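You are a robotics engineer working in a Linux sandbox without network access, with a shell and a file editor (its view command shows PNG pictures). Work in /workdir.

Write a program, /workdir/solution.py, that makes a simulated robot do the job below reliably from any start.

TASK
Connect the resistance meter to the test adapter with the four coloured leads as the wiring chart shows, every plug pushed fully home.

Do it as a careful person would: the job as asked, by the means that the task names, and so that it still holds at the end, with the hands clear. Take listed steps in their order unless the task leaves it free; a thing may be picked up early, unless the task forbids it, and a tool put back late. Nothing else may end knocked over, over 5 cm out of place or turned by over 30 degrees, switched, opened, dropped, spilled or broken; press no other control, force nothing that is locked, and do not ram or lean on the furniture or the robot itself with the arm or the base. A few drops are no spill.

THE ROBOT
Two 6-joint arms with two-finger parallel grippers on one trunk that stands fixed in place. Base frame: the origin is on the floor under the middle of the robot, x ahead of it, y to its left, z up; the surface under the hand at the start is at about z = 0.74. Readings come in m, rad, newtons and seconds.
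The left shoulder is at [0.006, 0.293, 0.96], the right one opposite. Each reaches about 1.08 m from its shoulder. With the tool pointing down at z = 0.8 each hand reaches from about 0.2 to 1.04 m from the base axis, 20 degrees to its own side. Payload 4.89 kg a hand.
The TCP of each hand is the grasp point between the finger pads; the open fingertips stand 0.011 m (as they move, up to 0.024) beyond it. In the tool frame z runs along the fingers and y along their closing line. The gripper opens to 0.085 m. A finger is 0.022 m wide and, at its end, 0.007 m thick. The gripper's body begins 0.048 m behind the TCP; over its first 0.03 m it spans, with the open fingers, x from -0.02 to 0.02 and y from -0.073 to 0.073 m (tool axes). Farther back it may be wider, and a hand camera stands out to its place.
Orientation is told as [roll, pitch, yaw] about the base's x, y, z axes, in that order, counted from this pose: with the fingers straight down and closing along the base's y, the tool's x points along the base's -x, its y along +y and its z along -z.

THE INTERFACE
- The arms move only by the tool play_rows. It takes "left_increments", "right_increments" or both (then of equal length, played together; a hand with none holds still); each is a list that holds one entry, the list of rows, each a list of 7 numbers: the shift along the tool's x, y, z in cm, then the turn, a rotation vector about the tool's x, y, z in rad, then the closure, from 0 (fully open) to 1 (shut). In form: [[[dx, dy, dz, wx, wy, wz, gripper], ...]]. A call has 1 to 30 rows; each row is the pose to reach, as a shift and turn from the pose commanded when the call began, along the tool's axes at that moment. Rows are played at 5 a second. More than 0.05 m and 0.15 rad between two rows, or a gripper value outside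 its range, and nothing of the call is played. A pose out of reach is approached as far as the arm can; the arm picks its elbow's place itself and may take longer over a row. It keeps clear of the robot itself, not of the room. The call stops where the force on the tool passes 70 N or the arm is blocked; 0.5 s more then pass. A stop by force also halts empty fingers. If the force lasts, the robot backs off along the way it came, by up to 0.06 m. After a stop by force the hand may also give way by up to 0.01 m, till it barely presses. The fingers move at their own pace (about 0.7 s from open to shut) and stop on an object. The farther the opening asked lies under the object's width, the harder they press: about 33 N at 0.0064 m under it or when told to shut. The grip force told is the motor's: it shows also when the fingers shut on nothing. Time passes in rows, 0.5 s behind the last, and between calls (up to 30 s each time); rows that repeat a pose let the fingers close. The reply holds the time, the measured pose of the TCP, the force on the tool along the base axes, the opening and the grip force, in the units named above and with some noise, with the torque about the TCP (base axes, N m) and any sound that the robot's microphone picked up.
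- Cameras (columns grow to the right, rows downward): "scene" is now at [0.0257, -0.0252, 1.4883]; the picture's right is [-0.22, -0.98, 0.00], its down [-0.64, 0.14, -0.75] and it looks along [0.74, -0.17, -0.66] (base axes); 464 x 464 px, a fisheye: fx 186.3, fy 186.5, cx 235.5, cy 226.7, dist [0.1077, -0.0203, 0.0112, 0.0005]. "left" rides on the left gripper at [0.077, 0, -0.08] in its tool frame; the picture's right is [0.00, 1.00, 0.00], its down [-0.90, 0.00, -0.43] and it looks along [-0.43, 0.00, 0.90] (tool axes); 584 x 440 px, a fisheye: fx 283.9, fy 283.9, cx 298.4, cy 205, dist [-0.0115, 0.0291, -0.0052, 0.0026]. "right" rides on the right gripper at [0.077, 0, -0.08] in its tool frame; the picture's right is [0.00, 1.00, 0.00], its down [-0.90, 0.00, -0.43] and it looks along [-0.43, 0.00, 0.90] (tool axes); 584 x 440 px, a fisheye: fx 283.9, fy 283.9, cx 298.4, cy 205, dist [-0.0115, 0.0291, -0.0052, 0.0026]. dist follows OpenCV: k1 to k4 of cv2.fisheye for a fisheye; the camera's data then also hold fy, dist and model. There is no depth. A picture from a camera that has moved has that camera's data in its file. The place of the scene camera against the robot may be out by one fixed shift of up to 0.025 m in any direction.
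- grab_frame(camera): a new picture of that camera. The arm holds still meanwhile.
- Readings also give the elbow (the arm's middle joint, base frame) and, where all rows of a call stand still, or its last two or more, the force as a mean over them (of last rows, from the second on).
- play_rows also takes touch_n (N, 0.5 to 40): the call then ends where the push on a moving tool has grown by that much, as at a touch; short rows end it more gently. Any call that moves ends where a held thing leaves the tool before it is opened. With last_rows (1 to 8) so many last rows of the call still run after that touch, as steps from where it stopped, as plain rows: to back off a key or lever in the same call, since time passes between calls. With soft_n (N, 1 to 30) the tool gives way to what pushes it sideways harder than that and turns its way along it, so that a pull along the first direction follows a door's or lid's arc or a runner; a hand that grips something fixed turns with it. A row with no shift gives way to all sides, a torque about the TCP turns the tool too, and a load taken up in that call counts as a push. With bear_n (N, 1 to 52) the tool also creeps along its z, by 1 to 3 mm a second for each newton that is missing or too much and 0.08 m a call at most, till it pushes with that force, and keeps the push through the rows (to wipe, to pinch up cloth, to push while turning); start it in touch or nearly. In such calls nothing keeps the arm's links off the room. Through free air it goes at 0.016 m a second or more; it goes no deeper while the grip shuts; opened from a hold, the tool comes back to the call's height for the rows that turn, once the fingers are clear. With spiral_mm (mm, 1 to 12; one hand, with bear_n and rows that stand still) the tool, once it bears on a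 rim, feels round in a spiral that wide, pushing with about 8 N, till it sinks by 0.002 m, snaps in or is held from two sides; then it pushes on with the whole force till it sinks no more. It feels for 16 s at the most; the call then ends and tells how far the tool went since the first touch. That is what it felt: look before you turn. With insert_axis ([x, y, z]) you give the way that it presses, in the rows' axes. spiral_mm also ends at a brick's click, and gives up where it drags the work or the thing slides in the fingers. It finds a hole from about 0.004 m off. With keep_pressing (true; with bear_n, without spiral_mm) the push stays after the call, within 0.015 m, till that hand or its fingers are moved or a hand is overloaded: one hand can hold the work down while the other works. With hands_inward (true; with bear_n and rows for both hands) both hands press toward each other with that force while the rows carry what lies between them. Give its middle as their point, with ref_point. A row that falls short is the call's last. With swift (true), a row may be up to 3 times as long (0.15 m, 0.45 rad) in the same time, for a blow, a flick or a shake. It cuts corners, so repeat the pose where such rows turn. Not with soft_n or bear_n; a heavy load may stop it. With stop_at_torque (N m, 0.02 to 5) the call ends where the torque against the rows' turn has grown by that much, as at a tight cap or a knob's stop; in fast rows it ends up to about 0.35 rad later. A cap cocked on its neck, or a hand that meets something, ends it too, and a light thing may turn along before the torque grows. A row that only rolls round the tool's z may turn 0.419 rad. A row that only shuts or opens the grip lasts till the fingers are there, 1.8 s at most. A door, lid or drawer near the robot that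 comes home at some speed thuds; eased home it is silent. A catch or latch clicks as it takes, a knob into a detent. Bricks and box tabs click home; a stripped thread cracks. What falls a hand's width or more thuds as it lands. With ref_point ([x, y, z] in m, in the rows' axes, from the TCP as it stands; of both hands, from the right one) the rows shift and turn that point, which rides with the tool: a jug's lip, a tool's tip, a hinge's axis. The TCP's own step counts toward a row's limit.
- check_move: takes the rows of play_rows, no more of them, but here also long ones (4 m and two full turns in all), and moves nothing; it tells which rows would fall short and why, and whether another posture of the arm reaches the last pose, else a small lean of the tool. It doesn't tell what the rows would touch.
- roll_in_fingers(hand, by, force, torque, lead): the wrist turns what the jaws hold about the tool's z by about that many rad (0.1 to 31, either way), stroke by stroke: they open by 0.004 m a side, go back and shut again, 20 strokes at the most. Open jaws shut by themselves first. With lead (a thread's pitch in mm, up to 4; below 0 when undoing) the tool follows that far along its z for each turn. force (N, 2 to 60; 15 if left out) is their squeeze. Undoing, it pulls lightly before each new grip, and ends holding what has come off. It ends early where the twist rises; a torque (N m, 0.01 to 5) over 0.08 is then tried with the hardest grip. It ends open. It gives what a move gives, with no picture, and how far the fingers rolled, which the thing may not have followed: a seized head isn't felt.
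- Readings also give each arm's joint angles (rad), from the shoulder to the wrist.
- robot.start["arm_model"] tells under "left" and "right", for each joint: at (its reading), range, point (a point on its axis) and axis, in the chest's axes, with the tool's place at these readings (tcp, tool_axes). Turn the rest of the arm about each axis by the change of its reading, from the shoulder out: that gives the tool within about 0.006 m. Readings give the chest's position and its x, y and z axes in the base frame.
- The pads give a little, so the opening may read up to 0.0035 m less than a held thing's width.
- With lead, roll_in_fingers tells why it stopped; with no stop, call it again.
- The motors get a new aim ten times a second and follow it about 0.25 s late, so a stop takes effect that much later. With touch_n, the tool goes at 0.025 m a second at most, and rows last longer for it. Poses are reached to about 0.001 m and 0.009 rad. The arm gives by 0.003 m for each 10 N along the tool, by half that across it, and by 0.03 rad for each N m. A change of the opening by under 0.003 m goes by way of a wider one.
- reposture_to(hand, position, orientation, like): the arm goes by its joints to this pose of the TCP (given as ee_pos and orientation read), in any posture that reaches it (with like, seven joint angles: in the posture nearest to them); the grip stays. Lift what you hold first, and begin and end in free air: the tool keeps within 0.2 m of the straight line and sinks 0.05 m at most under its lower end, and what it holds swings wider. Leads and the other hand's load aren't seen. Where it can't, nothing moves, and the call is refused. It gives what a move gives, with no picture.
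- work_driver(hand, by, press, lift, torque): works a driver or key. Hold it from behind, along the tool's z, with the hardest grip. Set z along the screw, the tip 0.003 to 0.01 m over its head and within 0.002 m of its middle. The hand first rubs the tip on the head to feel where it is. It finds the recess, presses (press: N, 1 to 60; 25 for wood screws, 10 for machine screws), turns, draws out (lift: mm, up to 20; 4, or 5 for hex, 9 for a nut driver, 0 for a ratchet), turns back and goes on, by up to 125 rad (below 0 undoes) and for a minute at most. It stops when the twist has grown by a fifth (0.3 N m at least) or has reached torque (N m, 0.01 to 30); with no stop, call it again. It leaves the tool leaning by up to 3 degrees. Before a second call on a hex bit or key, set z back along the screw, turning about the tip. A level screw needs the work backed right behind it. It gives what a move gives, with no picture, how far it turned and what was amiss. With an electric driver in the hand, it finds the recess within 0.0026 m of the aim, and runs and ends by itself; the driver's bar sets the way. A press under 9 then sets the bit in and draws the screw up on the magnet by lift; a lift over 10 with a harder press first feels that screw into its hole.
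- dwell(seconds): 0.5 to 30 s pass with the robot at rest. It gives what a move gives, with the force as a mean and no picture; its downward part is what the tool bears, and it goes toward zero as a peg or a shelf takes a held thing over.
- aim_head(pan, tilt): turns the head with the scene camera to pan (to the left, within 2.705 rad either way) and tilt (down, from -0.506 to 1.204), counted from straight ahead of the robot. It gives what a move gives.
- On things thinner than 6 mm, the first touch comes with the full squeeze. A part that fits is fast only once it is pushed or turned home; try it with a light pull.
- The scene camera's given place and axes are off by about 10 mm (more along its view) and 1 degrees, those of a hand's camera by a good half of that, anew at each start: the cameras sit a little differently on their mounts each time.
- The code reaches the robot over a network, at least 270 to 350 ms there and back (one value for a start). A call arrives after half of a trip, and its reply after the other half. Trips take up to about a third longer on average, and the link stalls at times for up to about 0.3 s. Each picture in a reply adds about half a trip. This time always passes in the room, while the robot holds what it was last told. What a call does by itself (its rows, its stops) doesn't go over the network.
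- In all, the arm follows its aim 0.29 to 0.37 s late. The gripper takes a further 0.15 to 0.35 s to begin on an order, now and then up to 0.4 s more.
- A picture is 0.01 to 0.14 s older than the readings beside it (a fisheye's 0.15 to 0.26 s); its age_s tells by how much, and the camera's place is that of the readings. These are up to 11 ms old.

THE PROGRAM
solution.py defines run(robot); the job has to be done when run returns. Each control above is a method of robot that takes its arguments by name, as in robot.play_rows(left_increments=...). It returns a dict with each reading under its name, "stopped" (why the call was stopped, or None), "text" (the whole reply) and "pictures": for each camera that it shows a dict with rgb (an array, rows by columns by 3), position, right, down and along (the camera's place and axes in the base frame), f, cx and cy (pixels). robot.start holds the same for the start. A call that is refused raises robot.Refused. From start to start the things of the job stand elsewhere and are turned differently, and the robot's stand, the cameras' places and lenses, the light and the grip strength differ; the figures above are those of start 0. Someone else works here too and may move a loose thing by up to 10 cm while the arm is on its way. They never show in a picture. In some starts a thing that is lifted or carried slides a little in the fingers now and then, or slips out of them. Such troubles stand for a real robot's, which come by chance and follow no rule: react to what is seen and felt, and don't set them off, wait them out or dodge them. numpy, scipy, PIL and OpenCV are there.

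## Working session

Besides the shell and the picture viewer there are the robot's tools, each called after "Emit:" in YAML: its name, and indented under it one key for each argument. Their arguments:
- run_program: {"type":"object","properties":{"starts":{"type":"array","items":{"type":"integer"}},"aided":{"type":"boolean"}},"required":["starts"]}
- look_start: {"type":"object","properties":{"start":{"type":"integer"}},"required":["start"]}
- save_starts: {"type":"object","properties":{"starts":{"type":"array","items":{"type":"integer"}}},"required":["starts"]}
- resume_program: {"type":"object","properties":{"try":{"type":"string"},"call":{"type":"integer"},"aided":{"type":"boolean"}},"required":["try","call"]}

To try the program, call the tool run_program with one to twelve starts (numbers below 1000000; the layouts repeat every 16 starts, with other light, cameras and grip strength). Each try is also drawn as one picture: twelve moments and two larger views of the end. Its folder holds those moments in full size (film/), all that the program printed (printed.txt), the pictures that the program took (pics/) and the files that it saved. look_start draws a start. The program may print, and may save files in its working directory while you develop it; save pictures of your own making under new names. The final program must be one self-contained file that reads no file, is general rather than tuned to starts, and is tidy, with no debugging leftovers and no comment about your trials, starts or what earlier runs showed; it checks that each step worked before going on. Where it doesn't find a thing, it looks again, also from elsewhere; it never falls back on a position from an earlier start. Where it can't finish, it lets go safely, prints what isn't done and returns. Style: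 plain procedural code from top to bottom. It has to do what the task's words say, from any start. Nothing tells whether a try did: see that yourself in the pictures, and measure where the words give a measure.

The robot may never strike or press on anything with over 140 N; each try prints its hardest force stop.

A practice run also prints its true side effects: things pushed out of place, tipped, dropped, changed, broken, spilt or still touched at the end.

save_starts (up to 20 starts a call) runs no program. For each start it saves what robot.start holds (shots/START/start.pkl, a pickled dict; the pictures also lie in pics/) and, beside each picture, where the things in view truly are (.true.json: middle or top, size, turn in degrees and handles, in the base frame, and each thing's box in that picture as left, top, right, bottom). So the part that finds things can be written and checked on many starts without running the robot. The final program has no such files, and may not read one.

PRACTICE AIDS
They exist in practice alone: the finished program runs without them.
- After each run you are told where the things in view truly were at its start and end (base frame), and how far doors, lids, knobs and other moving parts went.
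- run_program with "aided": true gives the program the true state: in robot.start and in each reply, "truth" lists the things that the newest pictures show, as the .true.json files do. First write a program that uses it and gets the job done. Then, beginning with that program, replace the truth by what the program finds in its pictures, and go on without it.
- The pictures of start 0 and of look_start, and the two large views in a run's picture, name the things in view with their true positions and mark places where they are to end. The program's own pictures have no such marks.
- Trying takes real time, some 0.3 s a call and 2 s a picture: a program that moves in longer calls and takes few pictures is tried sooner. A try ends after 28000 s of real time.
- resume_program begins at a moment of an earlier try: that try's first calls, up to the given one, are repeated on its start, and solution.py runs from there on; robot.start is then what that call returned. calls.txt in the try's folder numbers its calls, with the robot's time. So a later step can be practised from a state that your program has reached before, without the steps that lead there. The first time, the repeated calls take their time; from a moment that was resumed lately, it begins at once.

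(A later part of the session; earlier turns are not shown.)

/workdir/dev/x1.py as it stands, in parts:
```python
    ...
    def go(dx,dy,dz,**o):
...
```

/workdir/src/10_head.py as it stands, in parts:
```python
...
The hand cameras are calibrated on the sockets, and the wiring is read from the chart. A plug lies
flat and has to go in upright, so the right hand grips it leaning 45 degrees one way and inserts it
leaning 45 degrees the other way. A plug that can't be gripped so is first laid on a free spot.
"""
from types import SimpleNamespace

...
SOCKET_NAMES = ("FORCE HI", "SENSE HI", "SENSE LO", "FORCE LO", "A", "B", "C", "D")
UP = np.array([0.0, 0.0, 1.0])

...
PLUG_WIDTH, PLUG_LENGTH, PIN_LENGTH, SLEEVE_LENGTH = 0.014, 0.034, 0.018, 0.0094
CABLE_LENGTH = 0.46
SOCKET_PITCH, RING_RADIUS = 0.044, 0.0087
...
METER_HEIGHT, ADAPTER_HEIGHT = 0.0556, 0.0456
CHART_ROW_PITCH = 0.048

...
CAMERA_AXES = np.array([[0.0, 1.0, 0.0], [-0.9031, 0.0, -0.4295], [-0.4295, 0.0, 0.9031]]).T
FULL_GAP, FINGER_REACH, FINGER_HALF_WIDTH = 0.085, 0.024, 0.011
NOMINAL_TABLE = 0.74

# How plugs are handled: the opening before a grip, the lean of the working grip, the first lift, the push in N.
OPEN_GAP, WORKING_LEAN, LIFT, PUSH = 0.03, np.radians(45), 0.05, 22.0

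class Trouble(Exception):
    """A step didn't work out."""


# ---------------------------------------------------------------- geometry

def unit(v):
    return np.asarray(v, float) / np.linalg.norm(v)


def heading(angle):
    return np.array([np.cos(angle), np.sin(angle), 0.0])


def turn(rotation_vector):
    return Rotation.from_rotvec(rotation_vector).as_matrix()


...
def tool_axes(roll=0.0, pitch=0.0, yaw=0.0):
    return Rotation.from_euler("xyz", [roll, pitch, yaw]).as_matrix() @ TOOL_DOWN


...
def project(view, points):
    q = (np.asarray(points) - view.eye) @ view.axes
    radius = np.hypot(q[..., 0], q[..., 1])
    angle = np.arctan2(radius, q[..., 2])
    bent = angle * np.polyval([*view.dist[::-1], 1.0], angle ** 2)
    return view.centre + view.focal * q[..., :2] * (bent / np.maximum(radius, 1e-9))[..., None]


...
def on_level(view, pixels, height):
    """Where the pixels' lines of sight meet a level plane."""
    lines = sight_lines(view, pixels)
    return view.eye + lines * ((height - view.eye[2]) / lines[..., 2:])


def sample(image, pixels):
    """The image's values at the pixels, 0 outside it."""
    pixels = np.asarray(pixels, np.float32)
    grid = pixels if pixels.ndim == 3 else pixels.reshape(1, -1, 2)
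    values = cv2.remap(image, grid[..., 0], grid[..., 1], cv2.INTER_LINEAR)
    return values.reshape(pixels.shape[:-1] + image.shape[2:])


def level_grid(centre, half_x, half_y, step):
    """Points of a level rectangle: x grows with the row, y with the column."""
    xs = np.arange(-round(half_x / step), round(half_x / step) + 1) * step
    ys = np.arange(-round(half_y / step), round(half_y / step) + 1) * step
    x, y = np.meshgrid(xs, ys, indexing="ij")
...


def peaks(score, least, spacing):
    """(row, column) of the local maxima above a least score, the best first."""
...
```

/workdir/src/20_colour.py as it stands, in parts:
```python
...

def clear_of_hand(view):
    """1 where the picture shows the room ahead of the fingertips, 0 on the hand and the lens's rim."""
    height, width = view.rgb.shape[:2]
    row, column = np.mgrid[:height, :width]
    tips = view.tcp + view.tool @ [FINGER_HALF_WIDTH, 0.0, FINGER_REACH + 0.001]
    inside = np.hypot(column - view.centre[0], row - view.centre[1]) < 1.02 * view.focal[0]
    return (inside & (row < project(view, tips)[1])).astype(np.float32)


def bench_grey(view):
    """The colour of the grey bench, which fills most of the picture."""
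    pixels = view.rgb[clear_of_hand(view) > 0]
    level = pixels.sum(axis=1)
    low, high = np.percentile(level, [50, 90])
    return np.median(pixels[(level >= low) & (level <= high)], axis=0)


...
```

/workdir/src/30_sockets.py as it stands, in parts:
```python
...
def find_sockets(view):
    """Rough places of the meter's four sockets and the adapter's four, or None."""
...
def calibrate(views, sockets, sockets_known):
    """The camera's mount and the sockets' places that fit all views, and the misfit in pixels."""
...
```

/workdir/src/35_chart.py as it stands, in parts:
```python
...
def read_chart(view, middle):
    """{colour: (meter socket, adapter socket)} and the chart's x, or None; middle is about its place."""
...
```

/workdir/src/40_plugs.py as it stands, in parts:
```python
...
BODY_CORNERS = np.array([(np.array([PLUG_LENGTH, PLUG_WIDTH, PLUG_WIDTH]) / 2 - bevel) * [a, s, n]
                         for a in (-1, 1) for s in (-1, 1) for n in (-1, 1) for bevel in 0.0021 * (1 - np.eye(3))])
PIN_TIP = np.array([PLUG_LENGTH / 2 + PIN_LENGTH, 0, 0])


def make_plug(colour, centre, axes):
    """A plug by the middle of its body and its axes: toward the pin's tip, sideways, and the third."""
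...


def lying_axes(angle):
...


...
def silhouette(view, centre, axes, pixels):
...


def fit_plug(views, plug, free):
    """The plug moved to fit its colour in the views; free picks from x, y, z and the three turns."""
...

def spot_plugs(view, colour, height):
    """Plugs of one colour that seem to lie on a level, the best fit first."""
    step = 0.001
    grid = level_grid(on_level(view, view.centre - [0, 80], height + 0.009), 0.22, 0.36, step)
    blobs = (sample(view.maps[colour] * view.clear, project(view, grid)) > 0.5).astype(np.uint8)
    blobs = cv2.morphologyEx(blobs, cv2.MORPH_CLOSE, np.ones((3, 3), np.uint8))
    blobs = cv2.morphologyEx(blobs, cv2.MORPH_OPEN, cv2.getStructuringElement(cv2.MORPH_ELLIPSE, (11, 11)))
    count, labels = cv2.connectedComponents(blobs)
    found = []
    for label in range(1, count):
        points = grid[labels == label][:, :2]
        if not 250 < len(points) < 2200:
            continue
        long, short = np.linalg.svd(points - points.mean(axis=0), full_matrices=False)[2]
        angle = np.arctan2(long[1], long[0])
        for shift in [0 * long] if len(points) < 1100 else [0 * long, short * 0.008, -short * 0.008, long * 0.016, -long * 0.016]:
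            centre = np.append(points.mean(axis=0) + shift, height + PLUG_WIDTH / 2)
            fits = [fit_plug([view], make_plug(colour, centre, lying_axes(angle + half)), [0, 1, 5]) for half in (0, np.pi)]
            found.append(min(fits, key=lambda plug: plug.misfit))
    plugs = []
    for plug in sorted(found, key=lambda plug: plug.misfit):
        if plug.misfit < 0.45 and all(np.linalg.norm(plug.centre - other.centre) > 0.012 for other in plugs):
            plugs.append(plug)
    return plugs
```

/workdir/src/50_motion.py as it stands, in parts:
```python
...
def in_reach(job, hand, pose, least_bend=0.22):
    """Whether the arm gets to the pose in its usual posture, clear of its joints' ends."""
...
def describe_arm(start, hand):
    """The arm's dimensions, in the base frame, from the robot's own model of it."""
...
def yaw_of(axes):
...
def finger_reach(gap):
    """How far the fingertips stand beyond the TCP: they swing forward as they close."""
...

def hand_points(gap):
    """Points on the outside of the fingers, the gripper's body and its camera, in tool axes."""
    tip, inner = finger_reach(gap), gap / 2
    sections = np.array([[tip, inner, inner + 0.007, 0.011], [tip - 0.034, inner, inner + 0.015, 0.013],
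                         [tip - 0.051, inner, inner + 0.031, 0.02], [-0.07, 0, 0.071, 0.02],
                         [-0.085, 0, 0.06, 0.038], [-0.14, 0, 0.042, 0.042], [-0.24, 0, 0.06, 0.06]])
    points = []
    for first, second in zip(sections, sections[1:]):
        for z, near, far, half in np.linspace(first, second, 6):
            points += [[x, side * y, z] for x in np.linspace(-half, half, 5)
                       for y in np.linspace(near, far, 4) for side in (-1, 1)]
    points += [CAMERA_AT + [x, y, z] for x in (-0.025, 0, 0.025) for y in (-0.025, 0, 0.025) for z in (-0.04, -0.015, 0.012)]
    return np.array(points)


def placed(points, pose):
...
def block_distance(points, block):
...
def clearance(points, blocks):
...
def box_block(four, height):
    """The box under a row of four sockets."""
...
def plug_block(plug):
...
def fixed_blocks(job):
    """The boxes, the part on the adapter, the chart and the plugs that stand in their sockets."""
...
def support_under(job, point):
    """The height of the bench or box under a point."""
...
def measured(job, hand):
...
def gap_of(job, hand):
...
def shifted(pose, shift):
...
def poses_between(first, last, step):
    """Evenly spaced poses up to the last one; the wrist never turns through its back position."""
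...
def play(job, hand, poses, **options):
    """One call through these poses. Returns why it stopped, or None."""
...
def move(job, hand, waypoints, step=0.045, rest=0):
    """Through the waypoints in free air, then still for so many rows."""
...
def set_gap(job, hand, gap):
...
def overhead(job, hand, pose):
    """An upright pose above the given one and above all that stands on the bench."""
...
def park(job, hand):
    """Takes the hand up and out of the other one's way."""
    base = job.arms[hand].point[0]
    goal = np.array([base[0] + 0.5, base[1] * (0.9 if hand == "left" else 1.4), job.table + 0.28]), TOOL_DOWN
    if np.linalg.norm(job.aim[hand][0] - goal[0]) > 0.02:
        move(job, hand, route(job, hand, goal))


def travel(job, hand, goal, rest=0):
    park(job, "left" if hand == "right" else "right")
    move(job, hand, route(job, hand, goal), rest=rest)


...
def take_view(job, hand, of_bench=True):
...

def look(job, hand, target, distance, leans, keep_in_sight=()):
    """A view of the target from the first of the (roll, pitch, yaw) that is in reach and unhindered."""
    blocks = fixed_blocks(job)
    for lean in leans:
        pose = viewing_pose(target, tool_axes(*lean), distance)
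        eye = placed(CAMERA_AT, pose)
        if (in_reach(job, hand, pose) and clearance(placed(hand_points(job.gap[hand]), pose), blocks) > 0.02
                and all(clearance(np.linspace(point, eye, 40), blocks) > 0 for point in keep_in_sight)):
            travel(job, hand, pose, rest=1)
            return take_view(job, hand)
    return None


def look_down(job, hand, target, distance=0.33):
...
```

View /workdir/tmp/a.png

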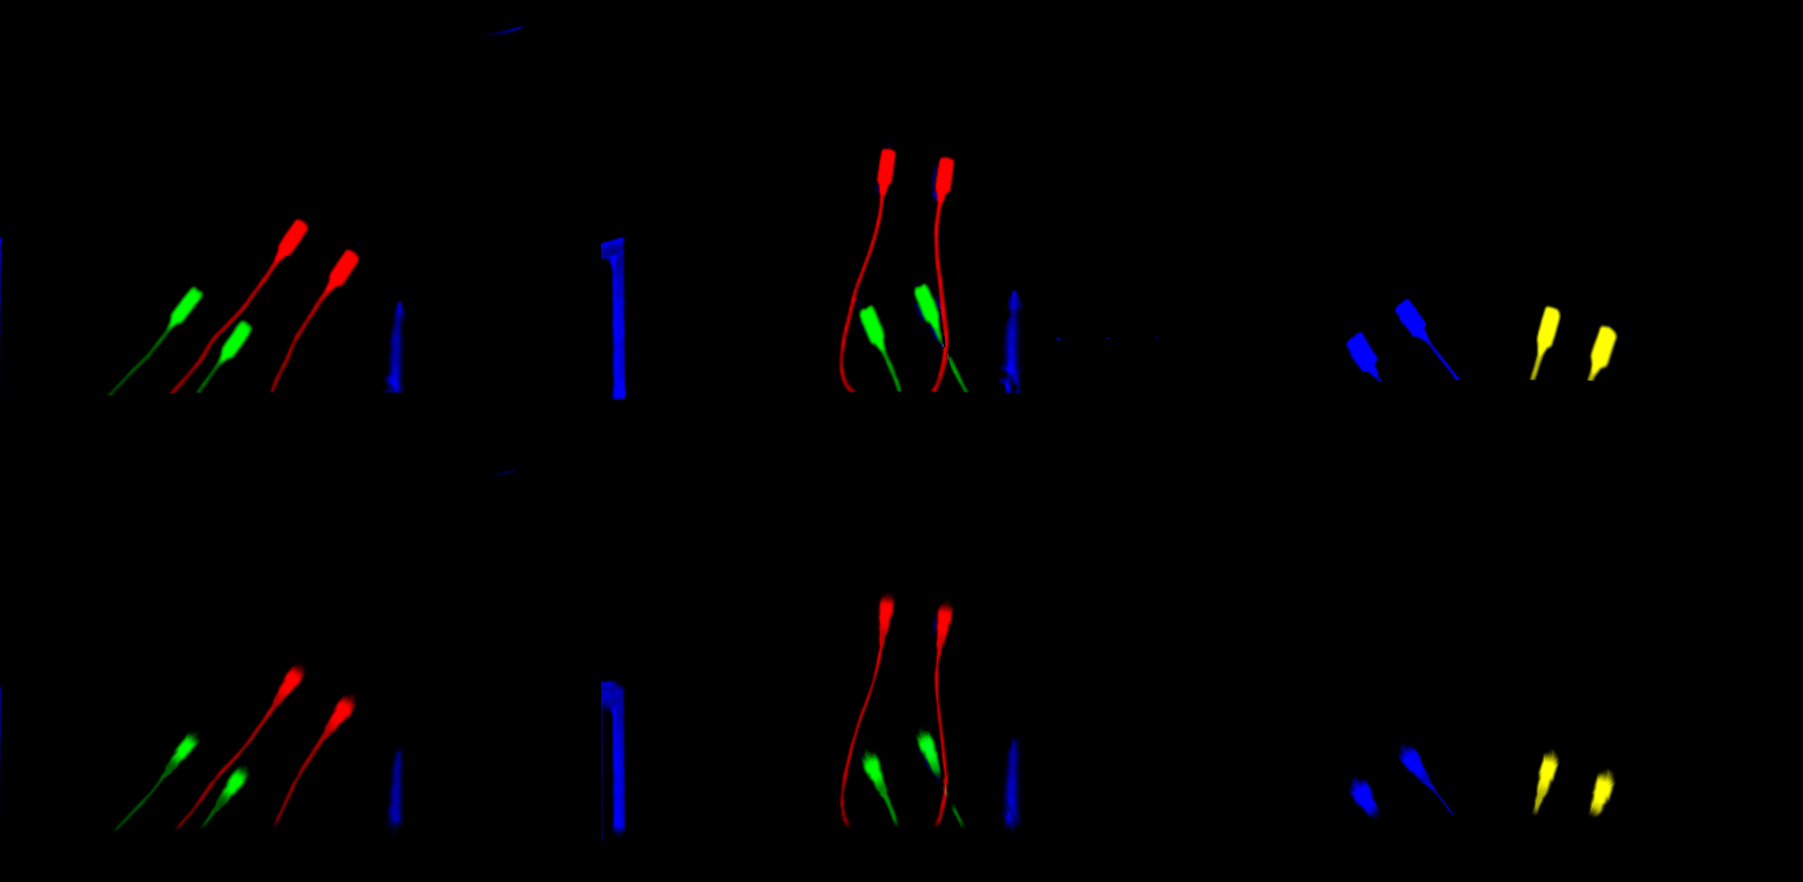

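```bash
cd /workdir && cp -r src tmp/src_v1 && python3 - <<'EOF'
def sub(path,old,new):
    s=open(path).read(); assert old in s,(path,old); open(path,'w').write(s.replace(old,new,1))
def between(path,a,b,new):
    s=open(path).read(); i=s.index(a); j=s.index(b,i) if b else len(s); open(path,'w').write(s[:i]+new+s[j:])
H='src/10_head.py'
sub(H,'from types import SimpleNamespace','from functools import lru_cache\nfrom itertools import combinations, islice, product\nfrom types import SimpleNamespace')
sub(H,'''flat and has to go in upright, so the right hand grips it leaning 45 degrees one way and inserts it
leaning 45 degrees the other way.''','''flat and has to go in upright, so a hand grips it leaning about 45 degrees one way and inserts it
leaning the other way.''')
sub(H,'UP = np.array([0.0, 0.0, 1.0])','HANDS = ("right", "left")\nAHEAD, LEFTWARD, UP = np.eye(3)')
sub(H,'CHART_ROW_PITCH = 0.048','BENCH_FRONT, BENCH_HALF_WIDTH = 0.215, 0.55\nCHART_ROW_PITCH = 0.048')
sub(H,'FULL_GAP, FINGER_REACH, FINGER_HALF_WIDTH = 0.085, 0.024, 0.011','FULL_GAP, FINGER_HALF_WIDTH = 0.085, 0.011')
between(H,'# How plugs are handled','\n\nclass Trouble','''# How plugs are handled: the opening before a grip, the first lift, the leans of the working grip, the push in N.
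OPEN_GAP, LIFT, WORKING_LEANS, PUSH = 0.03, 0.05, np.radians([45, 35]), 20.0
''')
sub(H,'''    """A step didn't work out."""
''','''    """A step didn't work out."""


class OutOfGrasp(Trouble):
    """A plug can't be found, or not be gripped where it is."""
''')
between('src/20_colour.py','def clear_of_hand','def bench_grey','''def clear_of_hand(view):
    """1 where the picture shows the room, 0 on and between the fingers and on the lens's rim."""
    height, width = view.rgb.shape[:2]
    row, column = np.mgrid[:height, :width]
    clear = (np.hypot(column - view.centre[0], row - view.centre[1]) < 1.02 * view.focal[0]).astype(np.float32)
    points = np.vstack([hand_points(OPEN_GAP), hand_points(0.0)])
    points = points[(points[:, 2] > -0.08) & (points[:, 0] < 0.04)] * [1, 1.2, 1] + [0.002, 0, 0]
    outline = cv2.convexHull(project(view, placed(points, (view.tcp, view.tool))).astype(np.int32))
    return cv2.fillConvexPoly(clear, outline, 0.0)


''')
sub('src/20_colour.py','view.rgb[clear_of_hand(view) > 0]','view.rgb[view.clear > 0]')
M='src/50_motion.py'
sub(M,'def hand_points(gap):','@lru_cache\ndef hand_points(gap):')
sub(M,'base[1] * (0.9 if hand == "left" else 1.4)','base[1] * (1.1 if hand == "left" else 1.7)')
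sub(M,'''def travel(job, hand, goal, rest=0):
    park(job, "left" if hand == "right" else "right")''','''def other_hand(hand):
    return HANDS[1 - HANDS.index(hand)]


def travel(job, hand, goal, rest=0):
    park(job, other_hand(hand))''')
EOF
cat > src/60_survey.py <<'EOF'
# ---------------------------------------------------------------- getting to know the bench

def set_sockets(job, sockets):
    job.sockets = sockets
    job.table = (sockets[:4, 2].mean() - METER_HEIGHT + sockets[4:, 2].mean() - ADAPTER_HEIGHT) / 2
    job.boxes = [box_block(sockets[:4], METER_HEIGHT), box_block(sockets[4:], ADAPTER_HEIGHT)]
    job.edge_x = sockets[:, 0].mean() - BENCH_FRONT
    job.chart_x = sockets[:, 0].max() + 0.27


def locate_sockets(job):
    """Finds the sockets and calibrates the right camera on them, from several sides."""
    for x, y in ((0.8, -0.25), (0.8, -0.4), (0.8, -0.1), (0.7, -0.25), (0.9, -0.25), (0.75, -0.55), (0.75, 0.05)):
        view = look_down(job, "right", np.array([x, y, job.table]), 0.36)
        sockets = None if view is None else find_sockets(view)
        if sockets is None:
            continue
        set_sockets(job, sockets)
        meter, adapter, both = sockets[:4].mean(axis=0), sockets[4:].mean(axis=0), sockets.mean(axis=0)
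        views = [view]
        for target, distance, roll, pitch, yaw in ((adapter, 0.21, 0, 0, -0.8), (adapter, 0.2, 0, -0.6, 0),
                                                   (meter, 0.2, 0, -0.6, 0.5), (meter, 0.21, 0, 0, 0.9),
                                                   (both, 0.25, 0.35, -0.1, 0)):
            views.append(look(job, "right", target, distance, [(roll, pitch - more, yaw) for more in (0, 0.15, 0.3)]))
        mount, sockets, misfit = calibrate([view for view in views if view is not None], sockets, False)
        if misfit < 0.8:
            job.mount["right"] = mount
            set_sockets(job, sockets)
            return
    raise Trouble("the sockets were not found")


def calibrate_left(job):
    """Calibrates the left camera on the meter's sockets."""
    views = []
    for distance in (0.23, 0.27):
        for pitch, yaw in ((-0.25, 0.3), (-0.7, -0.4), (-0.2, -1.0)):
            views.append(look(job, "left", job.sockets[:3].mean(axis=0), distance,
                              [(0, pitch - more, yaw) for more in (0, 0.15, 0.3)]))
        mount, _, misfit = calibrate([view for view in views if view is not None], job.sockets, True)
        if misfit < 1.2:
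            job.mount["left"] = mount
            return
    raise Trouble("the left camera doesn't see the meter's sockets")


def read_wiring(job):
    """{colour: (meter socket, adapter socket)} from the chart behind the boxes."""
    for aside, back in ((0, 0.45), (0.12, 0.45), (-0.12, 0.45), (0, 0.55), (0.25, 0.5), (-0.25, 0.5)):
        middle = job.sockets.mean(axis=0) + [0.3, aside, 0.18]
        view = look(job, "right", middle, back, [(0, -1.25, 0), (0, -1.1, 0)])
        chart = None if view is None else read_chart(view, middle)
        if chart is not None:
            job.chart_x = chart[1]
            return chart[0]
    raise Trouble("the wiring chart could not be read")


# ---------------------------------------------------------------- finding loose plugs

def nearer_hand(job, point):
    return min(HANDS, key=lambda hand: np.linalg.norm(point - job.arms[hand].point[0]))


def anchors_of(job, colour):
    """The places of the sockets that hold a plug of this colour."""
    return [job.sockets[socket] for socket in job.seated if job.seated[socket] == colour]


def in_sight(job, view, point):
    return (sample(view.clear, project(view, point)[None])[0] > 0.5
            and clearance(np.linspace(point, view.eye, 60), job.boxes) > 0)


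def on_bench(job, point):
    """Whether the point is over the bench, and not down in the slot between the boxes."""
    in_slot = all(block_distance(point, box) < 0.035 for box in job.boxes) and point[2] < job.table + 0.03
    return (job.edge_x - 0.01 < point[0] < job.chart_x - 0.04 and not in_slot
            and abs(point[1] - job.sockets[:, 1].mean()) < BENCH_HALF_WIDTH)


def loose_plugs_in(job, view, colour):
    """What looks like a loose plug of this colour on the bench or on a box, the best fit first."""
    plugs = []
    standing = [anchor + UP * PLUG_LENGTH / 2 for anchor in anchors_of(job, colour)]
    for level in (job.table, job.sockets[0, 2], job.sockets[4, 2]):
        def possible(point):
            line = unit(point - view.eye)
            return (abs(support_under(job, point) - level) < 0.003 and on_bench(job, point) and in_sight(job, view, point)
                    and all(np.linalg.norm(np.cross(other - view.eye, line)) > 0.014 for other in standing))

        plugs += spot_plugs(view, colour, level, possible)
    return sorted(plugs, key=lambda plug: plug.misfit)


def note_plugs(job, view):
    """Brings the list of loose plugs up to date with what the view shows."""
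    job.loose = [plug for plug in job.loose if not in_sight(job, view, plug.centre)
                 or sample(view.maps[plug.colour], project(view, plug.centre)[None])[0] > 0.2]
    for colour in COLOURS:
        left_over = 2 - len(anchors_of(job, colour))
        if left_over:
            fresh = [plug for plug in loose_plugs_in(job, view, colour) if plug.misfit < GOOD_FIT][:left_over]
            old = [plug for plug in job.loose if plug.colour == colour
                   and all(np.linalg.norm(plug.centre - new.centre) > 0.015 for new in fresh)]
            job.loose = [plug for plug in job.loose if plug.colour != colour] + (fresh + old)[:left_over]


def search_points(job):
    """Places to look at that together cover the bench."""
    middle = job.sockets.mean(axis=0)
    return [np.array([middle[0] + x, middle[1] + y, job.table]) for x in (0, 0.16) for y in (0.4, 0, -0.35, 0.22, -0.5)]


def survey(job):
    """Looks over the bench till all eight plugs are seen. Returns which lead lies over which."""
    over = dict.fromkeys(product(COLOURS, COLOURS), 0)
    for point in search_points(job):
        hand = nearer_hand(job, point)
        view = look_down(job, hand, point, 0.36) if len(job.loose) < 8 else None
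        if view is not None:
            note_plugs(job, view)
            for socket, colour in cables_on_sockets(view, job.sockets):
                over[colour, next(lead for lead in COLOURS if socket in job.wiring[lead])] = 3
    for hand in HANDS:
        loops = [plug.centre - 0.17 * plug.axes[:, 0] for plug in job.loose
                 if (plug.centre[1] < job.sockets[:, 1].mean()) == (hand == "right")]
        view = look_down(job, hand, np.mean(loops, axis=0), 0.3) if len(loops) > 2 else None
        for upper, lower in [] if view is None else crossings(view, job.table):
            over[upper, lower] += 1
    return over


def measure_plug(job, hand, wide, rough):
    """The plug's full pose from the wide view and a close one from the side, or None."""
    yaw = (np.arctan2(rough.axes[1, 0], rough.axes[0, 0]) + np.pi / 2) % np.pi - np.pi / 2
    side = 1 if (wide.eye - rough.centre) @ heading(yaw + np.pi / 2) > 0 else -1
    leans = [(side * roll, pitch, yaw) for pitch in (0.1, -0.1, -0.35) for roll in (0.5, -0.55)]
    leans += [(0, -0.45, yaw), (0, -0.45, 0), (0, -0.7, 0), (0, 0, yaw), (0, -0.2, 0)]
    corners = placed(BODY_CORNERS[::3], (rough.centre + UP * 0.002, rough.axes))
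    close = look(job, hand, rough.centre, 0.2, leans, corners) or look(job, hand, rough.centre, 0.27, leans, [rough.centre])
    return None if close is None else pose_of_plug([wide, close], rough)


def find_plug(job, colour, socket):
    """A wide view and a loose plug of this colour in it; of two, the one on the socket's side of the lead."""
    side = np.sign(job.sockets[socket, 1] - job.sockets[list(job.wiring[colour]), 1].mean())
    known = sorted((plug.centre for plug in job.loose if plug.colour == colour), key=lambda point: -side * point[1])
    anchors = anchors_of(job, colour)
    last = (known + anchors + [job.sockets[socket]])[0]
    points = [point for point in search_points(job) if all(np.linalg.norm(point - anchor) < 0.6 for anchor in anchors)]
    points = [point + 0.03 * AHEAD for point in known] + sorted(points, key=lambda point: np.linalg.norm(point - last))
    doubtful = []
    for point in points[:1] + points:
        hand = "right" if socket >= 4 and point[1] < job.sockets[0, 1] + 0.15 else nearer_hand(job, point)
        wide = look_down(job, hand, point)
        if wide is None:
            continue
        note_plugs(job, wide)
        plugs = loose_plugs_in(job, wide, colour)
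        likely = [plug for plug in plugs if plug.misfit < GOOD_FIT][:2]
        for rough in sorted(likely, key=lambda plug: -side * plug.centre[1]):
            plug = measure_plug(job, hand, wide, rough)
            if plug is not None:
                yield wide, plug
        doubtful += [(hand, wide, plug) for plug in plugs if plug.misfit >= GOOD_FIT]
    for hand, wide, rough in sorted(doubtful, key=lambda seen: seen[2].misfit)[:4]:
        plug = measure_plug(job, hand, wide, rough)
        if plug is not None:
            yield wide, plug


EOF
python3 - <<'EOF'
def sub(path,old,new):
    s=open(path).read(); assert old in s,(path,old); open(path,'w').write(s.replace(old,new,1))
def between(path,a,b,new):
    s=open(path).read(); i=s.index(a); j=s.index(b,i) if b else len(s); open(path,'w').write(s[:i]+new+s[j:])
P='/workdir/src/40_plugs.py'
sub(P,'PIN_TIP = np.array([PLUG_LENGTH / 2 + PIN_LENGTH, 0, 0])','PIN_TIP = np.array([PLUG_LENGTH / 2 + PIN_LENGTH, 0, 0])\nSTANDING_AXES = np.column_stack([-UP, -LEFTWARD, -AHEAD])\nGOOD_FIT = 0.22')
between(P,'def spot_plugs',None,'''def spot_plugs(view, colour, height, possible):
    """Plugs of one colour that seem to lie on a level, at places that pass the test."""
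    step = 0.001
    grid = level_grid(on_level(view, view.centre - [0, 40], height + 0.009), 0.24, 0.36, step)
    blobs = (sample(view.maps[colour] * view.clear, project(view, grid)) > 0.5).astype(np.uint8)
    blobs = cv2.morphologyEx(blobs, cv2.MORPH_CLOSE, np.ones((3, 3), np.uint8))
    blobs = cv2.morphologyEx(blobs, cv2.MORPH_OPEN, cv2.getStructuringElement(cv2.MORPH_ELLIPSE, (11, 11)))
    count, labels = cv2.connectedComponents(blobs)
    found = []
    for label in range(1, count):
        points = grid[labels == label][:, :2]
        if not 220 < len(points) < 2200:
            continue
        long, short = np.linalg.svd(points - points.mean(axis=0), full_matrices=False)[2]
        angle = np.arctan2(long[1], long[0])
        for shift in [0 * long] if len(points) < 1000 else [0 * long, short * 0.008, -short * 0.008, long * 0.016, -long * 0.016]:
            centre = np.append(points.mean(axis=0) + shift, height + PLUG_WIDTH / 2)
            if possible(centre):
                fits = [fit_plug([view], make_plug(colour, centre, lying_axes(angle + half)), [0, 1, 5]) for half in (0, np.pi)]
                found.append(min(fits, key=lambda plug: plug.misfit))
    plugs = []
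    for plug in sorted(found, key=lambda plug: plug.misfit):
        if plug.misfit < 0.7 and all(np.linalg.norm(plug.centre - other.centre) > 0.012 for other in plugs):
            plugs.append(plug)
    return plugs


def pose_of_plug(views, rough):
    """The pose that fits two views, from a rough one that lies flat; None if no plug fits them."""
    def best_fit(starts, free):
        return min((fit_plug(views, plug, free) for plug in starts), key=lambda plug: plug.misfit)

    both_ways = [rough.axes, turn(np.pi * UP) @ rough.axes]
    flat = best_fit([make_plug(rough.colour, rough.centre, axes) for axes in both_ways], [0, 1, 5])
    starts = [flat]
    if flat.misfit > GOOD_FIT:
        line = (views[0].eye - rough.centre) / (views[0].eye - rough.centre)[2]
        starts += [make_plug(rough.colour, rough.centre + line * rise, axes @ turn([0, pitch, 0]))
                   for axes in both_ways for rise in (0.012, 0.03) for pitch in (0.1, 0.9)]
    free = best_fit(starts, [0, 1, 2, 3, 4, 5])
    sunk = placed(BODY_CORNERS, (free.centre, free.axes))[:, 2].min() < rough.centre[2] - PLUG_WIDTH / 2 - 0.0025
    best = flat if sunk or flat.misfit < 1.3 * free.misfit + 0.01 else free
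    return best if best.misfit < GOOD_FIT + 0.06 else None


def height_above_home(view, socket, colour):
    """How far a plug of this colour stands out of the socket at this place; None if the view doesn't show one."""
    y, z = np.meshgrid(np.arange(-0.012, 0.0121, 0.0005), np.arange(0.02, 0.05, 0.0005))
    pixels = project(view, socket + np.outer(y, LEFTWARD) + np.outer(z, UP))
    seen = sample(view.maps[colour], pixels)
    hidden = np.max([sample(view.maps[other], pixels) for other in COLOURS[:3] if other != colour], axis=0)
    weight = sample(view.clear, pixels) * (1 - hidden)
    rises = np.arange(-0.004, 0.012, 0.00025)
    errors = [weight @ (silhouette(view, socket + UP * (PLUG_LENGTH / 2 + rise), STANDING_AXES, pixels) - seen) ** 2
              for rise in rises]
    return rises[np.argmin(errors)] if weight.mean() > 0.6 and min(errors) < 0.08 * len(pixels) else None


# ---------------------------------------------------------------- cables in pictures

def cable_lines(values):
    """For each pixel of a millimetre map, how much cable runs on to both sides of it."""
    best = np.zeros_like(values)
    for angle in np.arange(16) * np.pi / 16:
        kernel = np.zeros((29, 29), np.float32)
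        for reach in range(6, 15):
            kernel[round(14 + reach * np.sin(angle)), round(14 + reach * np.cos(angle))] += 1 / 9
        best = np.maximum(best, np.minimum(cv2.filter2D(values, -1, kernel), cv2.filter2D(values, -1, np.flip(kernel))))
    return best


def crossings(view, table):
    """(upper colour, lower colour) for each place where two cables cross on the bench."""
    pixels = project(view, level_grid(on_level(view, view.centre - [0, 60], table + 0.003), 0.2, 0.22, 0.001))
    maps = {colour: sample(values * view.clear, pixels) for colour, values in view.maps.items()}
    lines = {colour: cable_lines(values) for colour, values in maps.items()}
    return [sorted(pair, key=lambda colour: -maps[colour][spot] / lines[colour][spot])
            for pair in combinations(COLOURS, 2) for spot in peaks(lines[pair[0]] * lines[pair[1]], 0.12, 15)
            if min(lines[colour][spot] for colour in pair) > 0.24]


def cables_on_sockets(view, sockets):
    """(socket, colour) for cables that lie close to sockets; black can't be told from the print there."""
    found = []
    for index, socket in enumerate(sockets):
        points = level_grid(socket, 0.022, 0.022, 0.001).reshape(-1, 3)
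        pixels = project(view, points[np.linalg.norm(points - socket, axis=1) > RING_RADIUS + 0.004])
        found += [(index, colour) for colour in COLOURS[:3] if sample(view.maps[colour] * view.clear, pixels).sum() > 30]
    return found


''')
EOF
cat > src/70_handling.py <<'EOF'
# ---------------------------------------------------------------- planning grips

def grip_axes(closing, lean):
    """Tool axes that close along a line and point down, leaning by an angle toward the camera's side."""
    down = unit(closing * closing[2] - UP)
    along = turn(closing * lean) @ down
    return np.column_stack([np.cross(closing, along), closing, along])


def grip_pose(job, plug, axes, shift, gap):
    """The pose with the fingertips low beside the plug's body but clear of what it lies on, or None."""
    tip = plug.centre + np.cross(UP, axes[:, 1]) * shift - UP * 0.005
    position = tip - axes[:, 2] * finger_reach(PLUG_WIDTH)
    lowest = min(placed(hand_points(width), (position, axes))[:, 2].min() for width in (gap, PLUG_WIDTH))
    rise = max(support_under(job, plug.centre) + 0.002 - lowest, 0)
    if rise > 0.005 + FINGER_HALF_WIDTH * abs(axes[2, 0]):
        return None
    return position + UP * rise, axes


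def grip_room(job, plug, pose, gap):
    """The least clearance of the hand at a grip on the plug, less the margins that it needs."""
    points = np.vstack([placed(hand_points(width), pose) for width in (gap, PLUG_WIDTH)])
    others = [plug_block(other) for other in job.loose if np.linalg.norm(other.centre - plug.centre) > 0.012]
    beside = [block for block in fixed_blocks(job) if block_distance(plug.centre - UP * 0.012, block) > 0]
    return min(clearance(points, beside) - 0.004, clearance(points, others) - 0.001)


def lift_in_reach(job, hand, pose):
    return in_reach(job, hand, pose) and in_reach(job, hand, shifted(pose, UP * LIFT))


def inserting_hands(job, colour, socket):
    """The hands that can bring a plug of this colour to the socket."""
    farthest = job.sockets[socket] + ([0.09, 0, 0.12] if anchors_of(job, colour) else [0, 0, 0.05])
    return [hand for hand in HANDS if in_reach(job, hand, (farthest, tool_axes(pitch=-WORKING_LEANS[0])), 0.5)]


def working_grip(job, plug, hands):
    """(hand, pose) of a leaning grip from which the plug can go into a socket, or None."""
    pitch = np.arcsin(plug.axes[2, 0])
    if abs(pitch) > 0.3:
        return None
    for lean, hand in product(WORKING_LEANS, hands):
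        axes = grip_axes(unit(np.cross(plug.axes[:, 0], UP)), lean + pitch)
        if lift_in_reach(job, hand, (plug.centre + UP * 0.004 - axes[:, 2] * finger_reach(PLUG_WIDTH), axes)):
            pose = grip_pose(job, plug, axes, 0.002, OPEN_GAP)
            if pose is not None and grip_room(job, plug, pose, OPEN_GAP) > 0:
                return hand, pose
    return None


def fetching_grips(job, hand, plug):
    """Grips that will do for moving the plug, as (pose, opening), the best first."""
    sides = [unit(axis * [sign, sign, 0]) for axis in plug.axes.T[1:] for sign in (1, -1) if abs(axis[2]) < 0.72]
    shifts = (0, 0.008, -0.008) + ((0.014, -0.014) if abs(plug.axes[2, 0]) < 0.3 else ())
    options = []
    for side, roll, lean in product(sides, (0, 0.12, -0.12, 0.22, -0.22), (0, -0.25, 0.25, -0.5, 0.5)):
        axes = grip_axes(unit(side + UP * roll), lean)
        if in_reach(job, hand, (plug.centre + UP * 0.02, axes), 0.0):
            cost = abs(yaw_of(axes)) * 0.4 + abs(roll) * 5 + abs(lean)
            options += [(cost + abs(shift) * 60 + (OPEN_GAP - gap) * 40, axes, shift, gap)
                        for shift in shifts for gap in (OPEN_GAP, 0.022)]
    for _, axes, shift, gap in sorted(options, key=lambda option: option[0]):
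        pose = grip_pose(job, plug, axes, shift, gap)
        if pose is not None and lift_in_reach(job, hand, pose) and grip_room(job, plug, pose, gap) > 0:
            yield pose, gap


def in_hand(plug, pose):
    """The plug in tool axes, as the closing fingers centre and square it."""
    centre = (plug.centre - pose[0]) @ pose[1] * [1, 0, 1]
    along = unit(plug.axes[:, 0] @ pose[1] * [1, 0, 1])
    side = np.array([0.0, -1.0 if along[0] > 0 else 1.0, 0.0])
    return make_plug(plug.colour, centre, np.column_stack([along, side, np.cross(along, side)]))


# ---------------------------------------------------------------- choosing where to lay a plug

def laying_pose(held, spot):
    """The tool's pose that lays the held plug as the spot shows, as nearly as the grip allows."""
    along = held.axes[:, 0]
    forward = 1 if along[0] > 0 else -1
    lean = np.clip(np.arctan2(along[2], abs(along[0])), -0.6, WORKING_LEANS[0]) * forward
    axes = grip_axes(np.cross(spot.axes[:, 0], UP) * forward, lean)
    depth = -(np.vstack([BODY_CORNERS, PIN_TIP]) @ (axes @ held.axes).T)[:, 2].min()
    return spot.centre + UP * (depth - PLUG_WIDTH / 2) - axes @ held.centre, axes


def clutter(view, spot):
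    """How much of other leads the view shows around a spot."""
    pixels = project(view, spot.centre - UP * 0.005 + level_grid(np.zeros(3), 0.036, 0.022, 0.002) @ spot.axes.T)
    others = sum(sample(view.maps[colour], pixels) for colour in COLOURS if colour != spot.colour)
    return (others * sample(view.clear, pixels)).mean()


def spots_near(job, source):
    """Poses for a plug on the bench, those first that strain its springy cable least and keep off the edge."""
    start = source.centre * [1, 1, 0] + UP * (job.table + PLUG_WIDTH / 2)
    along = source.axes[:, 0] * [1, 1, 0]
    tail = start - 0.15 * along
    mates = [plug for plug in job.loose if plug.colour == source.colour]
    options = []
    for x, y in product(job.edge_x + np.arange(0.05, 0.22, 0.015), start[1] + np.arange(-0.36, 0.37, 0.02)):
        centre = np.array([x, y, start[2]])
        if (not on_bench(job, centre) or clearance(centre[None], job.boxes) < 0.03
                or any(np.linalg.norm(centre - anchor) > CABLE_LENGTH - 0.12 for anchor in anchors_of(job, source.colour))):
            continue
        trail = centre - tail
        foremost = min([x] + [mate.centre[0] + x - start[0] for mate in mates])
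        cost = (np.linalg.norm(centre - start) + 2 * max(np.linalg.norm(start - tail) - np.linalg.norm(trail), 0)
                + (4 if mates else 1.5) * max(job.edge_x + 0.1 - foremost, 0))
        for off in np.radians([0, 20, -20, 40, -40, 60, -60]):
            spot = make_plug(source.colour, centre, lying_axes(np.arctan2(trail[1], trail[0]) + off))
            repeats = sum(np.linalg.norm(centre - tried) < 0.035 for tried in job.tried)
            options.append((cost + abs(off) * (0.2 if mates else 0.08) + 0.15 * repeats, spot))
    return sorted(options, key=lambda option: option[0])


def free_spot(job, hand, held, source, socket, view):
    """The pose that lays the held plug where the working grip is possible even if it springs back a little."""
    hands = inserting_hands(job, held.colour, socket)
    others = [plug_block(other) for other in job.loose if other.colour != held.colour]

    def fit_for_use(spot):
        sprung = [make_plug(spot.colour, spot.centre - 0.012 * spot.axes[:, 0], turn(UP * angle) @ spot.axes)
                  for angle in (0.25, -0.25)]
        pose = laying_pose(held, spot)
        return (all(working_grip(job, plug, hands) for plug in sprung + [spot]) and lift_in_reach(job, hand, pose)
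                and clearance(spot.centre[None], others) > 0.025 and grip_room(job, spot, pose, OPEN_GAP) > 0.003)

    spots, loose = spots_near(job, source), job.loose
    job.loose = [plug for plug in loose if plug.colour != held.colour]
    options = list(islice(((cost + 2 * clutter(view, spot), spot) for cost, spot in spots if fit_for_use(spot)), 25))
    job.loose = loose
    return laying_pose(held, min(options, key=lambda option: option[0])[1]) if options else None


# ---------------------------------------------------------------- picking and laying down

def forget(job, plug):
    job.loose = [other for other in job.loose
                 if other.colour != plug.colour or np.linalg.norm(other.centre - plug.centre) > 0.015]


def holds_plug(job, hand):
    return job.gap[hand] == 0 and PLUG_WIDTH - 0.0035 < gap_of(job, hand) < PLUG_WIDTH + 0.002


def close_on(job, hand, plug):
    set_gap(job, hand, 0.0)
    if not holds_plug(job, hand):
        raise Trouble(f"the grip on the {plug.colour} plug reads {gap_of(job, hand) * 1000:.1f} mm")
    job.held[hand] = in_hand(plug, measured(job, hand))


def pick(job, hand, plug, pose, gap):
    """Grips the plug where it lies."""
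    job.gap[hand], job.source = gap, plug
    job.loose.append(plug)
    travel(job, hand, shifted(pose, UP * LIFT))
    move(job, hand, [shifted(pose, UP * 0.018)], step=0.02)
    stopped = play(job, hand, poses_between(job.aim[hand], pose, 0.005) + [pose], touch_n=5.0)
    if stopped and measured(job, hand)[0][2] > pose[0][2] + 0.003:
        raise Trouble(f"the fingers met something beside the {plug.colour} plug")
    close_on(job, hand, plug)
    forget(job, plug)


def carry(job, hand, waypoints, rest=0):
    move(job, hand, waypoints, step=0.032, rest=rest)
    if not holds_plug(job, hand):
        raise Trouble("the plug slipped out of the fingers")


def held_in_base(job, hand):
    position, axes = measured(job, hand)
    held = job.held[hand]
    return make_plug(held.colour, position + axes @ held.centre, axes @ held.axes)


def lay_down(job, hand, pose):
    """Carries the held plug to the pose, as low as is safe, lowers it till it touches the bench and lets go."""
    points = hand_points(PLUG_WIDTH)[::3]
    for height in job.table + np.array([0.06, 0.09, 0.13, 0.17]):
        ends = [(np.append(end[0][:2], max(end[0][2] + 0.02, height)), end[1]) for end in (job.aim[hand], pose)]
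        if all(clearance(placed(points, between), fixed_blocks(job)) > 0.025 for between in poses_between(*ends, 0.02)):
            break
    waypoints = [end if in_reach(job, hand, end, 0.1) else overhead(job, hand, end) for end in ends]
    carry(job, hand, waypoints + [shifted(pose, UP * 0.014)])
    play(job, hand, poses_between(job.aim[hand], shifted(pose, -UP * 0.001), 0.004), touch_n=2.5)
    laid = held_in_base(job, hand)
    job.loose.insert(0, laid)
    job.tried.append(laid.centre)
    job.held[hand] = None
    set_gap(job, hand, OPEN_GAP)
    move(job, hand, [shifted(job.aim[hand], UP * LIFT)], step=0.025)


def fetch(job, plug, socket, view):
    """Moves a plug to where it can be taken with the working grip. Returns whether there was a way."""
    first = nearer_hand(job, plug.centre + LEFTWARD * (job.sockets[socket, 1] if socket >= 4 else 0) / 2)
    for hand in (first, other_hand(first)):
        for pose, gap in islice(fetching_grips(job, hand, plug), 0, 12, 4):
            goal = free_spot(job, hand, in_hand(plug, pose), plug, socket, view)
            if goal is not None:
                pick(job, hand, plug, pose, gap)
                lay_down(job, hand, goal)
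                return True
    return False


# ---------------------------------------------------------------- plugging in

def upright_pose(job, hand, tip):
    """The tool's pose that holds the plug upright with its pin's tip at a point."""
    held = job.held[hand]
    along = held.axes[:, 0]
    axes = tool_axes(pitch=-np.arctan2(along[0], along[2]))
    return tip - axes @ (held.centre + held.axes @ PIN_TIP), axes


def pin_tip(job, hand):
    plug = held_in_base(job, hand)
    return plug.centre + plug.axes @ PIN_TIP


def bring_over(job, hand, socket):
    """Carries the plug to above the socket. A lead's second plug takes its cable over the others and behind them."""
    target, start = job.sockets[socket], pin_tip(job, hand)
    anchors = anchors_of(job, job.held[hand].colour)
    front = target + [-0.05, 0, 0.11 if anchors else 0.06]
    tips = [np.array([min(start[0], front[0]), start[1], front[2]]), front]
    if anchors:
        behind = target + [0.11, 0, 0.07]
        span = np.linalg.norm((behind - anchors[0])[:2])
        rise = np.sqrt(max((CABLE_LENGTH - 0.09) ** 2 - span ** 2, 0.12 ** 2))
        tips += [np.append(behind[:2], anchors[0][2] + rise), behind]
    tips += [target + UP * 0.045, target + UP * 0.008]
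    carry(job, hand, [shifted(job.aim[hand], UP * LIFT)] + [upright_pose(job, hand, tip) for tip in tips])


def lower_pin(job, hand, point, depth, force):
    """Lowers the pin at a point, to a depth under it or till it meets the force. Returns whether it did."""
    poses = poses_between(job.aim[hand], upright_pose(job, hand, point - UP * depth), 0.002)
    return bool(play(job, hand, poses + poses[-1:], touch_n=force))


def push_home(job, hand, socket):
    """Feels the pin into the socket and pushes. Returns whether it snapped in."""
    target = job.sockets[socket]
    touched = lower_pin(job, hand, target, 0.011, 6.0)
    heard = job.reading["text"]
    if touched and pin_tip(job, hand)[2] > target[2] - 0.007:
        down = [float(value) for value in -UP @ job.aim[hand][1]]
        play(job, hand, [job.aim[hand]] * 3, bear_n=9.0, spiral_mm=5.0, insert_axis=down)
        heard += job.reading["text"]
        if pin_tip(job, hand)[2] > target[2] - 0.004 and "heard: snap" not in heard:
            return False
    press_down(job, hand)
    return "heard: snap" in heard + job.reading["text"]


def press_down(job, hand):
    play(job, hand, poses_between(job.aim[hand], shifted(job.aim[hand], -UP * 0.036), 0.002), touch_n=PUSH)


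def sweep(job, hand, socket, direction):
    """Draws the pin closely over the box to push cables off the socket, backward (1) or forward (-1)."""
    target = job.sockets[socket]
    start = target + [-0.022 * direction, 0.005, 0]
    carry(job, hand, [upright_pose(job, hand, start + UP * 0.012)])
    lower_pin(job, hand, start, 0.008, 2.5)
    height = min(pin_tip(job, hand)[2] - target[2], 0.002) + 0.0008
    poses = [job.aim[hand]]
    for point in (start, target + [0.025 * direction, 0.005, 0], target):
        poses += poses_between(poses[-1], upright_pose(job, hand, point + UP * height), 0.005)
    play(job, hand, poses[1:], touch_n=8.0)
    carry(job, hand, [upright_pose(job, hand, target + UP * (height + 0.002))])


def release_standing(job, hand, socket):
    """Lets go of the plug in its socket and draws the hand back."""
    job.seated[socket] = job.held[hand].colour
    job.held[hand] = None
    set_gap(job, hand, 0.026)
    aim = job.aim[hand]
    move(job, hand, [shifted(aim, -0.08 * aim[1][:, 2])], step=0.025, rest=1)


def take_standing(job, hand, socket, rise=0.0):
    """Grips the plug that stands in the socket, the rise out of it."""
    plug = make_plug(job.seated.pop(socket), job.sockets[socket] + UP * (PLUG_LENGTH / 2 + rise), STANDING_AXES)
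    axes = tool_axes(pitch=-WORKING_LEANS[0])
    pose = plug.centre - 0.001 * AHEAD - axes[:, 2] * finger_reach(PLUG_WIDTH), axes
    job.gap[hand] = 0.026
    travel(job, hand, shifted(pose, -0.06 * axes[:, 2]))
    move(job, hand, [pose], step=0.012)
    close_on(job, hand, plug)


def seat(job, hand, socket):
    """Gets the plug that is held above the socket fully home, clearing cables from under it if need be."""
    colour = job.held[hand].colour
    for direction in (0, 1, -1):
        if direction:
            sweep(job, hand, socket, direction)
        if push_home(job, hand, socket):
            release_standing(job, hand, socket)
            rise = height_above_home(take_view(job, hand, False), job.sockets[socket], colour)
            if rise is None or rise < HOME_TOLERANCE:
                return
            take_standing(job, hand, socket, rise)
        carry(job, hand, [shifted(job.aim[hand], UP * 0.028)])
    raise Trouble(f"the {colour} plug doesn't go home in {SOCKET_NAMES[socket]}")


def lay_out(job, colour):
    """Unplugs a lead's first end to lift the other out of where it is and lay it on the open bench."""
    socket = next(socket for socket in job.seated if job.seated[socket] == colour)
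    target = job.sockets[socket]
    outward = 1 if socket < 4 else -1
    spot = np.array([job.edge_x + 0.12, job.sockets[0 if socket < 4 else 7, 1] + outward * 0.13, job.table])
    take_standing(job, "right", socket)
    tips = [target + UP * 0.1, target + UP * 0.4, spot + UP * 0.52]
    carry(job, "right", [shifted(job.aim["right"], UP * 0.028)] + [upright_pose(job, "right", tip) for tip in tips], rest=8)
    job.loose = [plug for plug in job.loose if plug.colour != colour] + [make_plug(colour, spot, lying_axes(outward * np.pi / 2))]
    tips = [spot + UP * 0.38, target + [-0.06, outward * 0.06, 0.12], target + UP * 0.045, target + UP * 0.008]
    carry(job, "right", [upright_pose(job, "right", tip) for tip in tips])
    seat(job, "right", socket)


EOF
cat > src/80_job.py <<'EOF'
# ---------------------------------------------------------------- the job

def recover(job, socket, view):
    """After a step that went wrong: lays down what a hand still holds and lifts the hands."""
    for hand in HANDS:
        if job.held[hand] is not None and holds_plug(job, hand):
            move(job, hand, [shifted(job.aim[hand], UP * LIFT)], step=0.025)
            goal = free_spot(job, hand, job.held[hand], job.source, socket, view)
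            if goal is not None and holds_plug(job, hand):
                lay_down(job, hand, goal)
        if job.held[hand] is not None:
            job.loose.insert(0, job.source)
            job.held[hand] = None
        if job.gap[hand] == 0:
            set_gap(job, hand, OPEN_GAP)
        if job.aim[hand][0][2] < job.table + 0.1:
            move(job, hand, [shifted(job.aim[hand], UP * LIFT)], step=0.025)


def advance(job, colour, socket):
    """Finds a loose plug and plugs it in, or else moves it to where it can be taken for that."""
    for job.view, plug in islice(find_plug(job, colour, socket), 2):
        forget(job, plug)
        grip = working_grip(job, plug, inserting_hands(job, colour, socket))
        if grip is not None:
            pick(job, grip[0], plug, grip[1], OPEN_GAP)
            bring_over(job, grip[0], socket)
            seat(job, grip[0], socket)
            return
        if fetch(job, plug, socket, job.view):
            return
        job.loose.append(plug)
    if not anchors_of(job, colour):
        raise Trouble(f"no loose {colour} plug was found that can be gripped")
    lay_out(job, colour)


def connect(job, colour):
    """Plugs in both ends of a lead, first at the box that it lies nearer to."""
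    for _ in range(12):
        places = [plug.centre for plug in job.loose if plug.colour == colour] or job.sockets
        empty = [socket for socket in job.wiring[colour] if socket not in job.seated]
        if not empty:
            return
        socket = min(empty, key=lambda index: np.linalg.norm(job.sockets[index] - np.mean(places, axis=0)))
        try:
            advance(job, colour, socket)
        except Trouble as trouble:
            print(trouble)
            recover(job, socket, job.view)
        if socket in job.seated:
            print(f"{colour} plug is in {SOCKET_NAMES[socket]}")
            job.tried = []


def lead_order(job, over):
    """Short links first, as long ones hang in the way; but a lead that lies over another goes before it."""
    order, left = [], sorted(COLOURS, key=lambda colour: np.linalg.norm(np.subtract(*job.sockets[list(job.wiring[colour])])))
    while left:
        uppers = [colour for colour in left if over[colour, left[0]] > over[left[0], colour]]
        order.append((uppers + left)[0])
        left.remove(order[-1])
    return order


def inspect(job):
    """Looks at every plug in its socket, and pushes once more on those that aren't seen to be home."""
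    for four in (range(4), range(4, 8)):
        middle = job.sockets[four].mean(axis=0) + UP * PLUG_LENGTH
        view = look(job, "right", middle, 0.2, [(0, -0.95, 0), (0, -0.75, 0)], of_bench=False)
        for socket in set(four) & set(job.seated):
            rise = None if view is None else height_above_home(view, job.sockets[socket], job.seated[socket])
            if rise is None or rise > HOME_TOLERANCE:
                try:
                    take_standing(job, "right", socket, rise or 0.0)
                    press_down(job, "right")
                    release_standing(job, "right", socket)
                except Trouble as trouble:
                    print(trouble)
                    recover(job, socket, job.view)


def new_job(robot):
    job = SimpleNamespace(robot=robot, reading=robot.start, arms={hand: describe_arm(robot.start, hand) for hand in HANDS},
                          mount={hand: np.zeros(6) for hand in HANDS}, grey={}, gap=dict.fromkeys(HANDS, OPEN_GAP),
                          table=NOMINAL_TABLE, sockets=None, boxes=[], edge_x=None, chart_x=None, wiring=None,
                          held=dict.fromkeys(HANDS), source=None, view=None, loose=[], seated={}, tried=[])
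    job.aim = {hand: measured(job, hand) for hand in HANDS}
    return job


def connect_all(job, order):
    for _ in range(2):
        for colour in order:
            connect(job, colour)
        inspect(job)
        if len(job.seated) == 8:
            return


def run(robot):
    job = new_job(robot)
    try:
        locate_sockets(job)
        job.wiring = read_wiring(job)
        calibrate_left(job)
        job.order = lead_order(job, survey(job))
        connect_all(job, job.order)
    except Trouble as trouble:
        print(trouble)
    for hand in HANDS:
        park(job, hand)
    empty = [name for socket, name in enumerate(SOCKET_NAMES) if socket not in job.seated]
    print("not done: no plug is home in " + ", ".join(empty) if empty else "all eight plugs are home")
EOF
python3 - <<'EOF'
def sub(path,old,new):
    s=open(path).read(); assert old in s,(path,old); open(path,'w').write(s.replace(old,new,1))
M='/workdir/src/50_motion.py'
sub(M,'def look(job, hand, target, distance, leans, keep_in_sight=()):','def look(job, hand, target, distance, leans, keep_in_sight=(), of_bench=True):')
sub(M,'return take_view(job, hand)','return take_view(job, hand, of_bench)')
H='/workdir/src/10_head.py'
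sub(H,'np.radians([45, 35]), 20.0\n','np.radians([45, 35]), 20.0\nHOME_TOLERANCE = 0.0013\n')
sub(H,'''class OutOfGrasp(Trouble):
    """A plug can't be found, or not be gripped where it is."""


''','')
EOF
```

```text
(no output)
```

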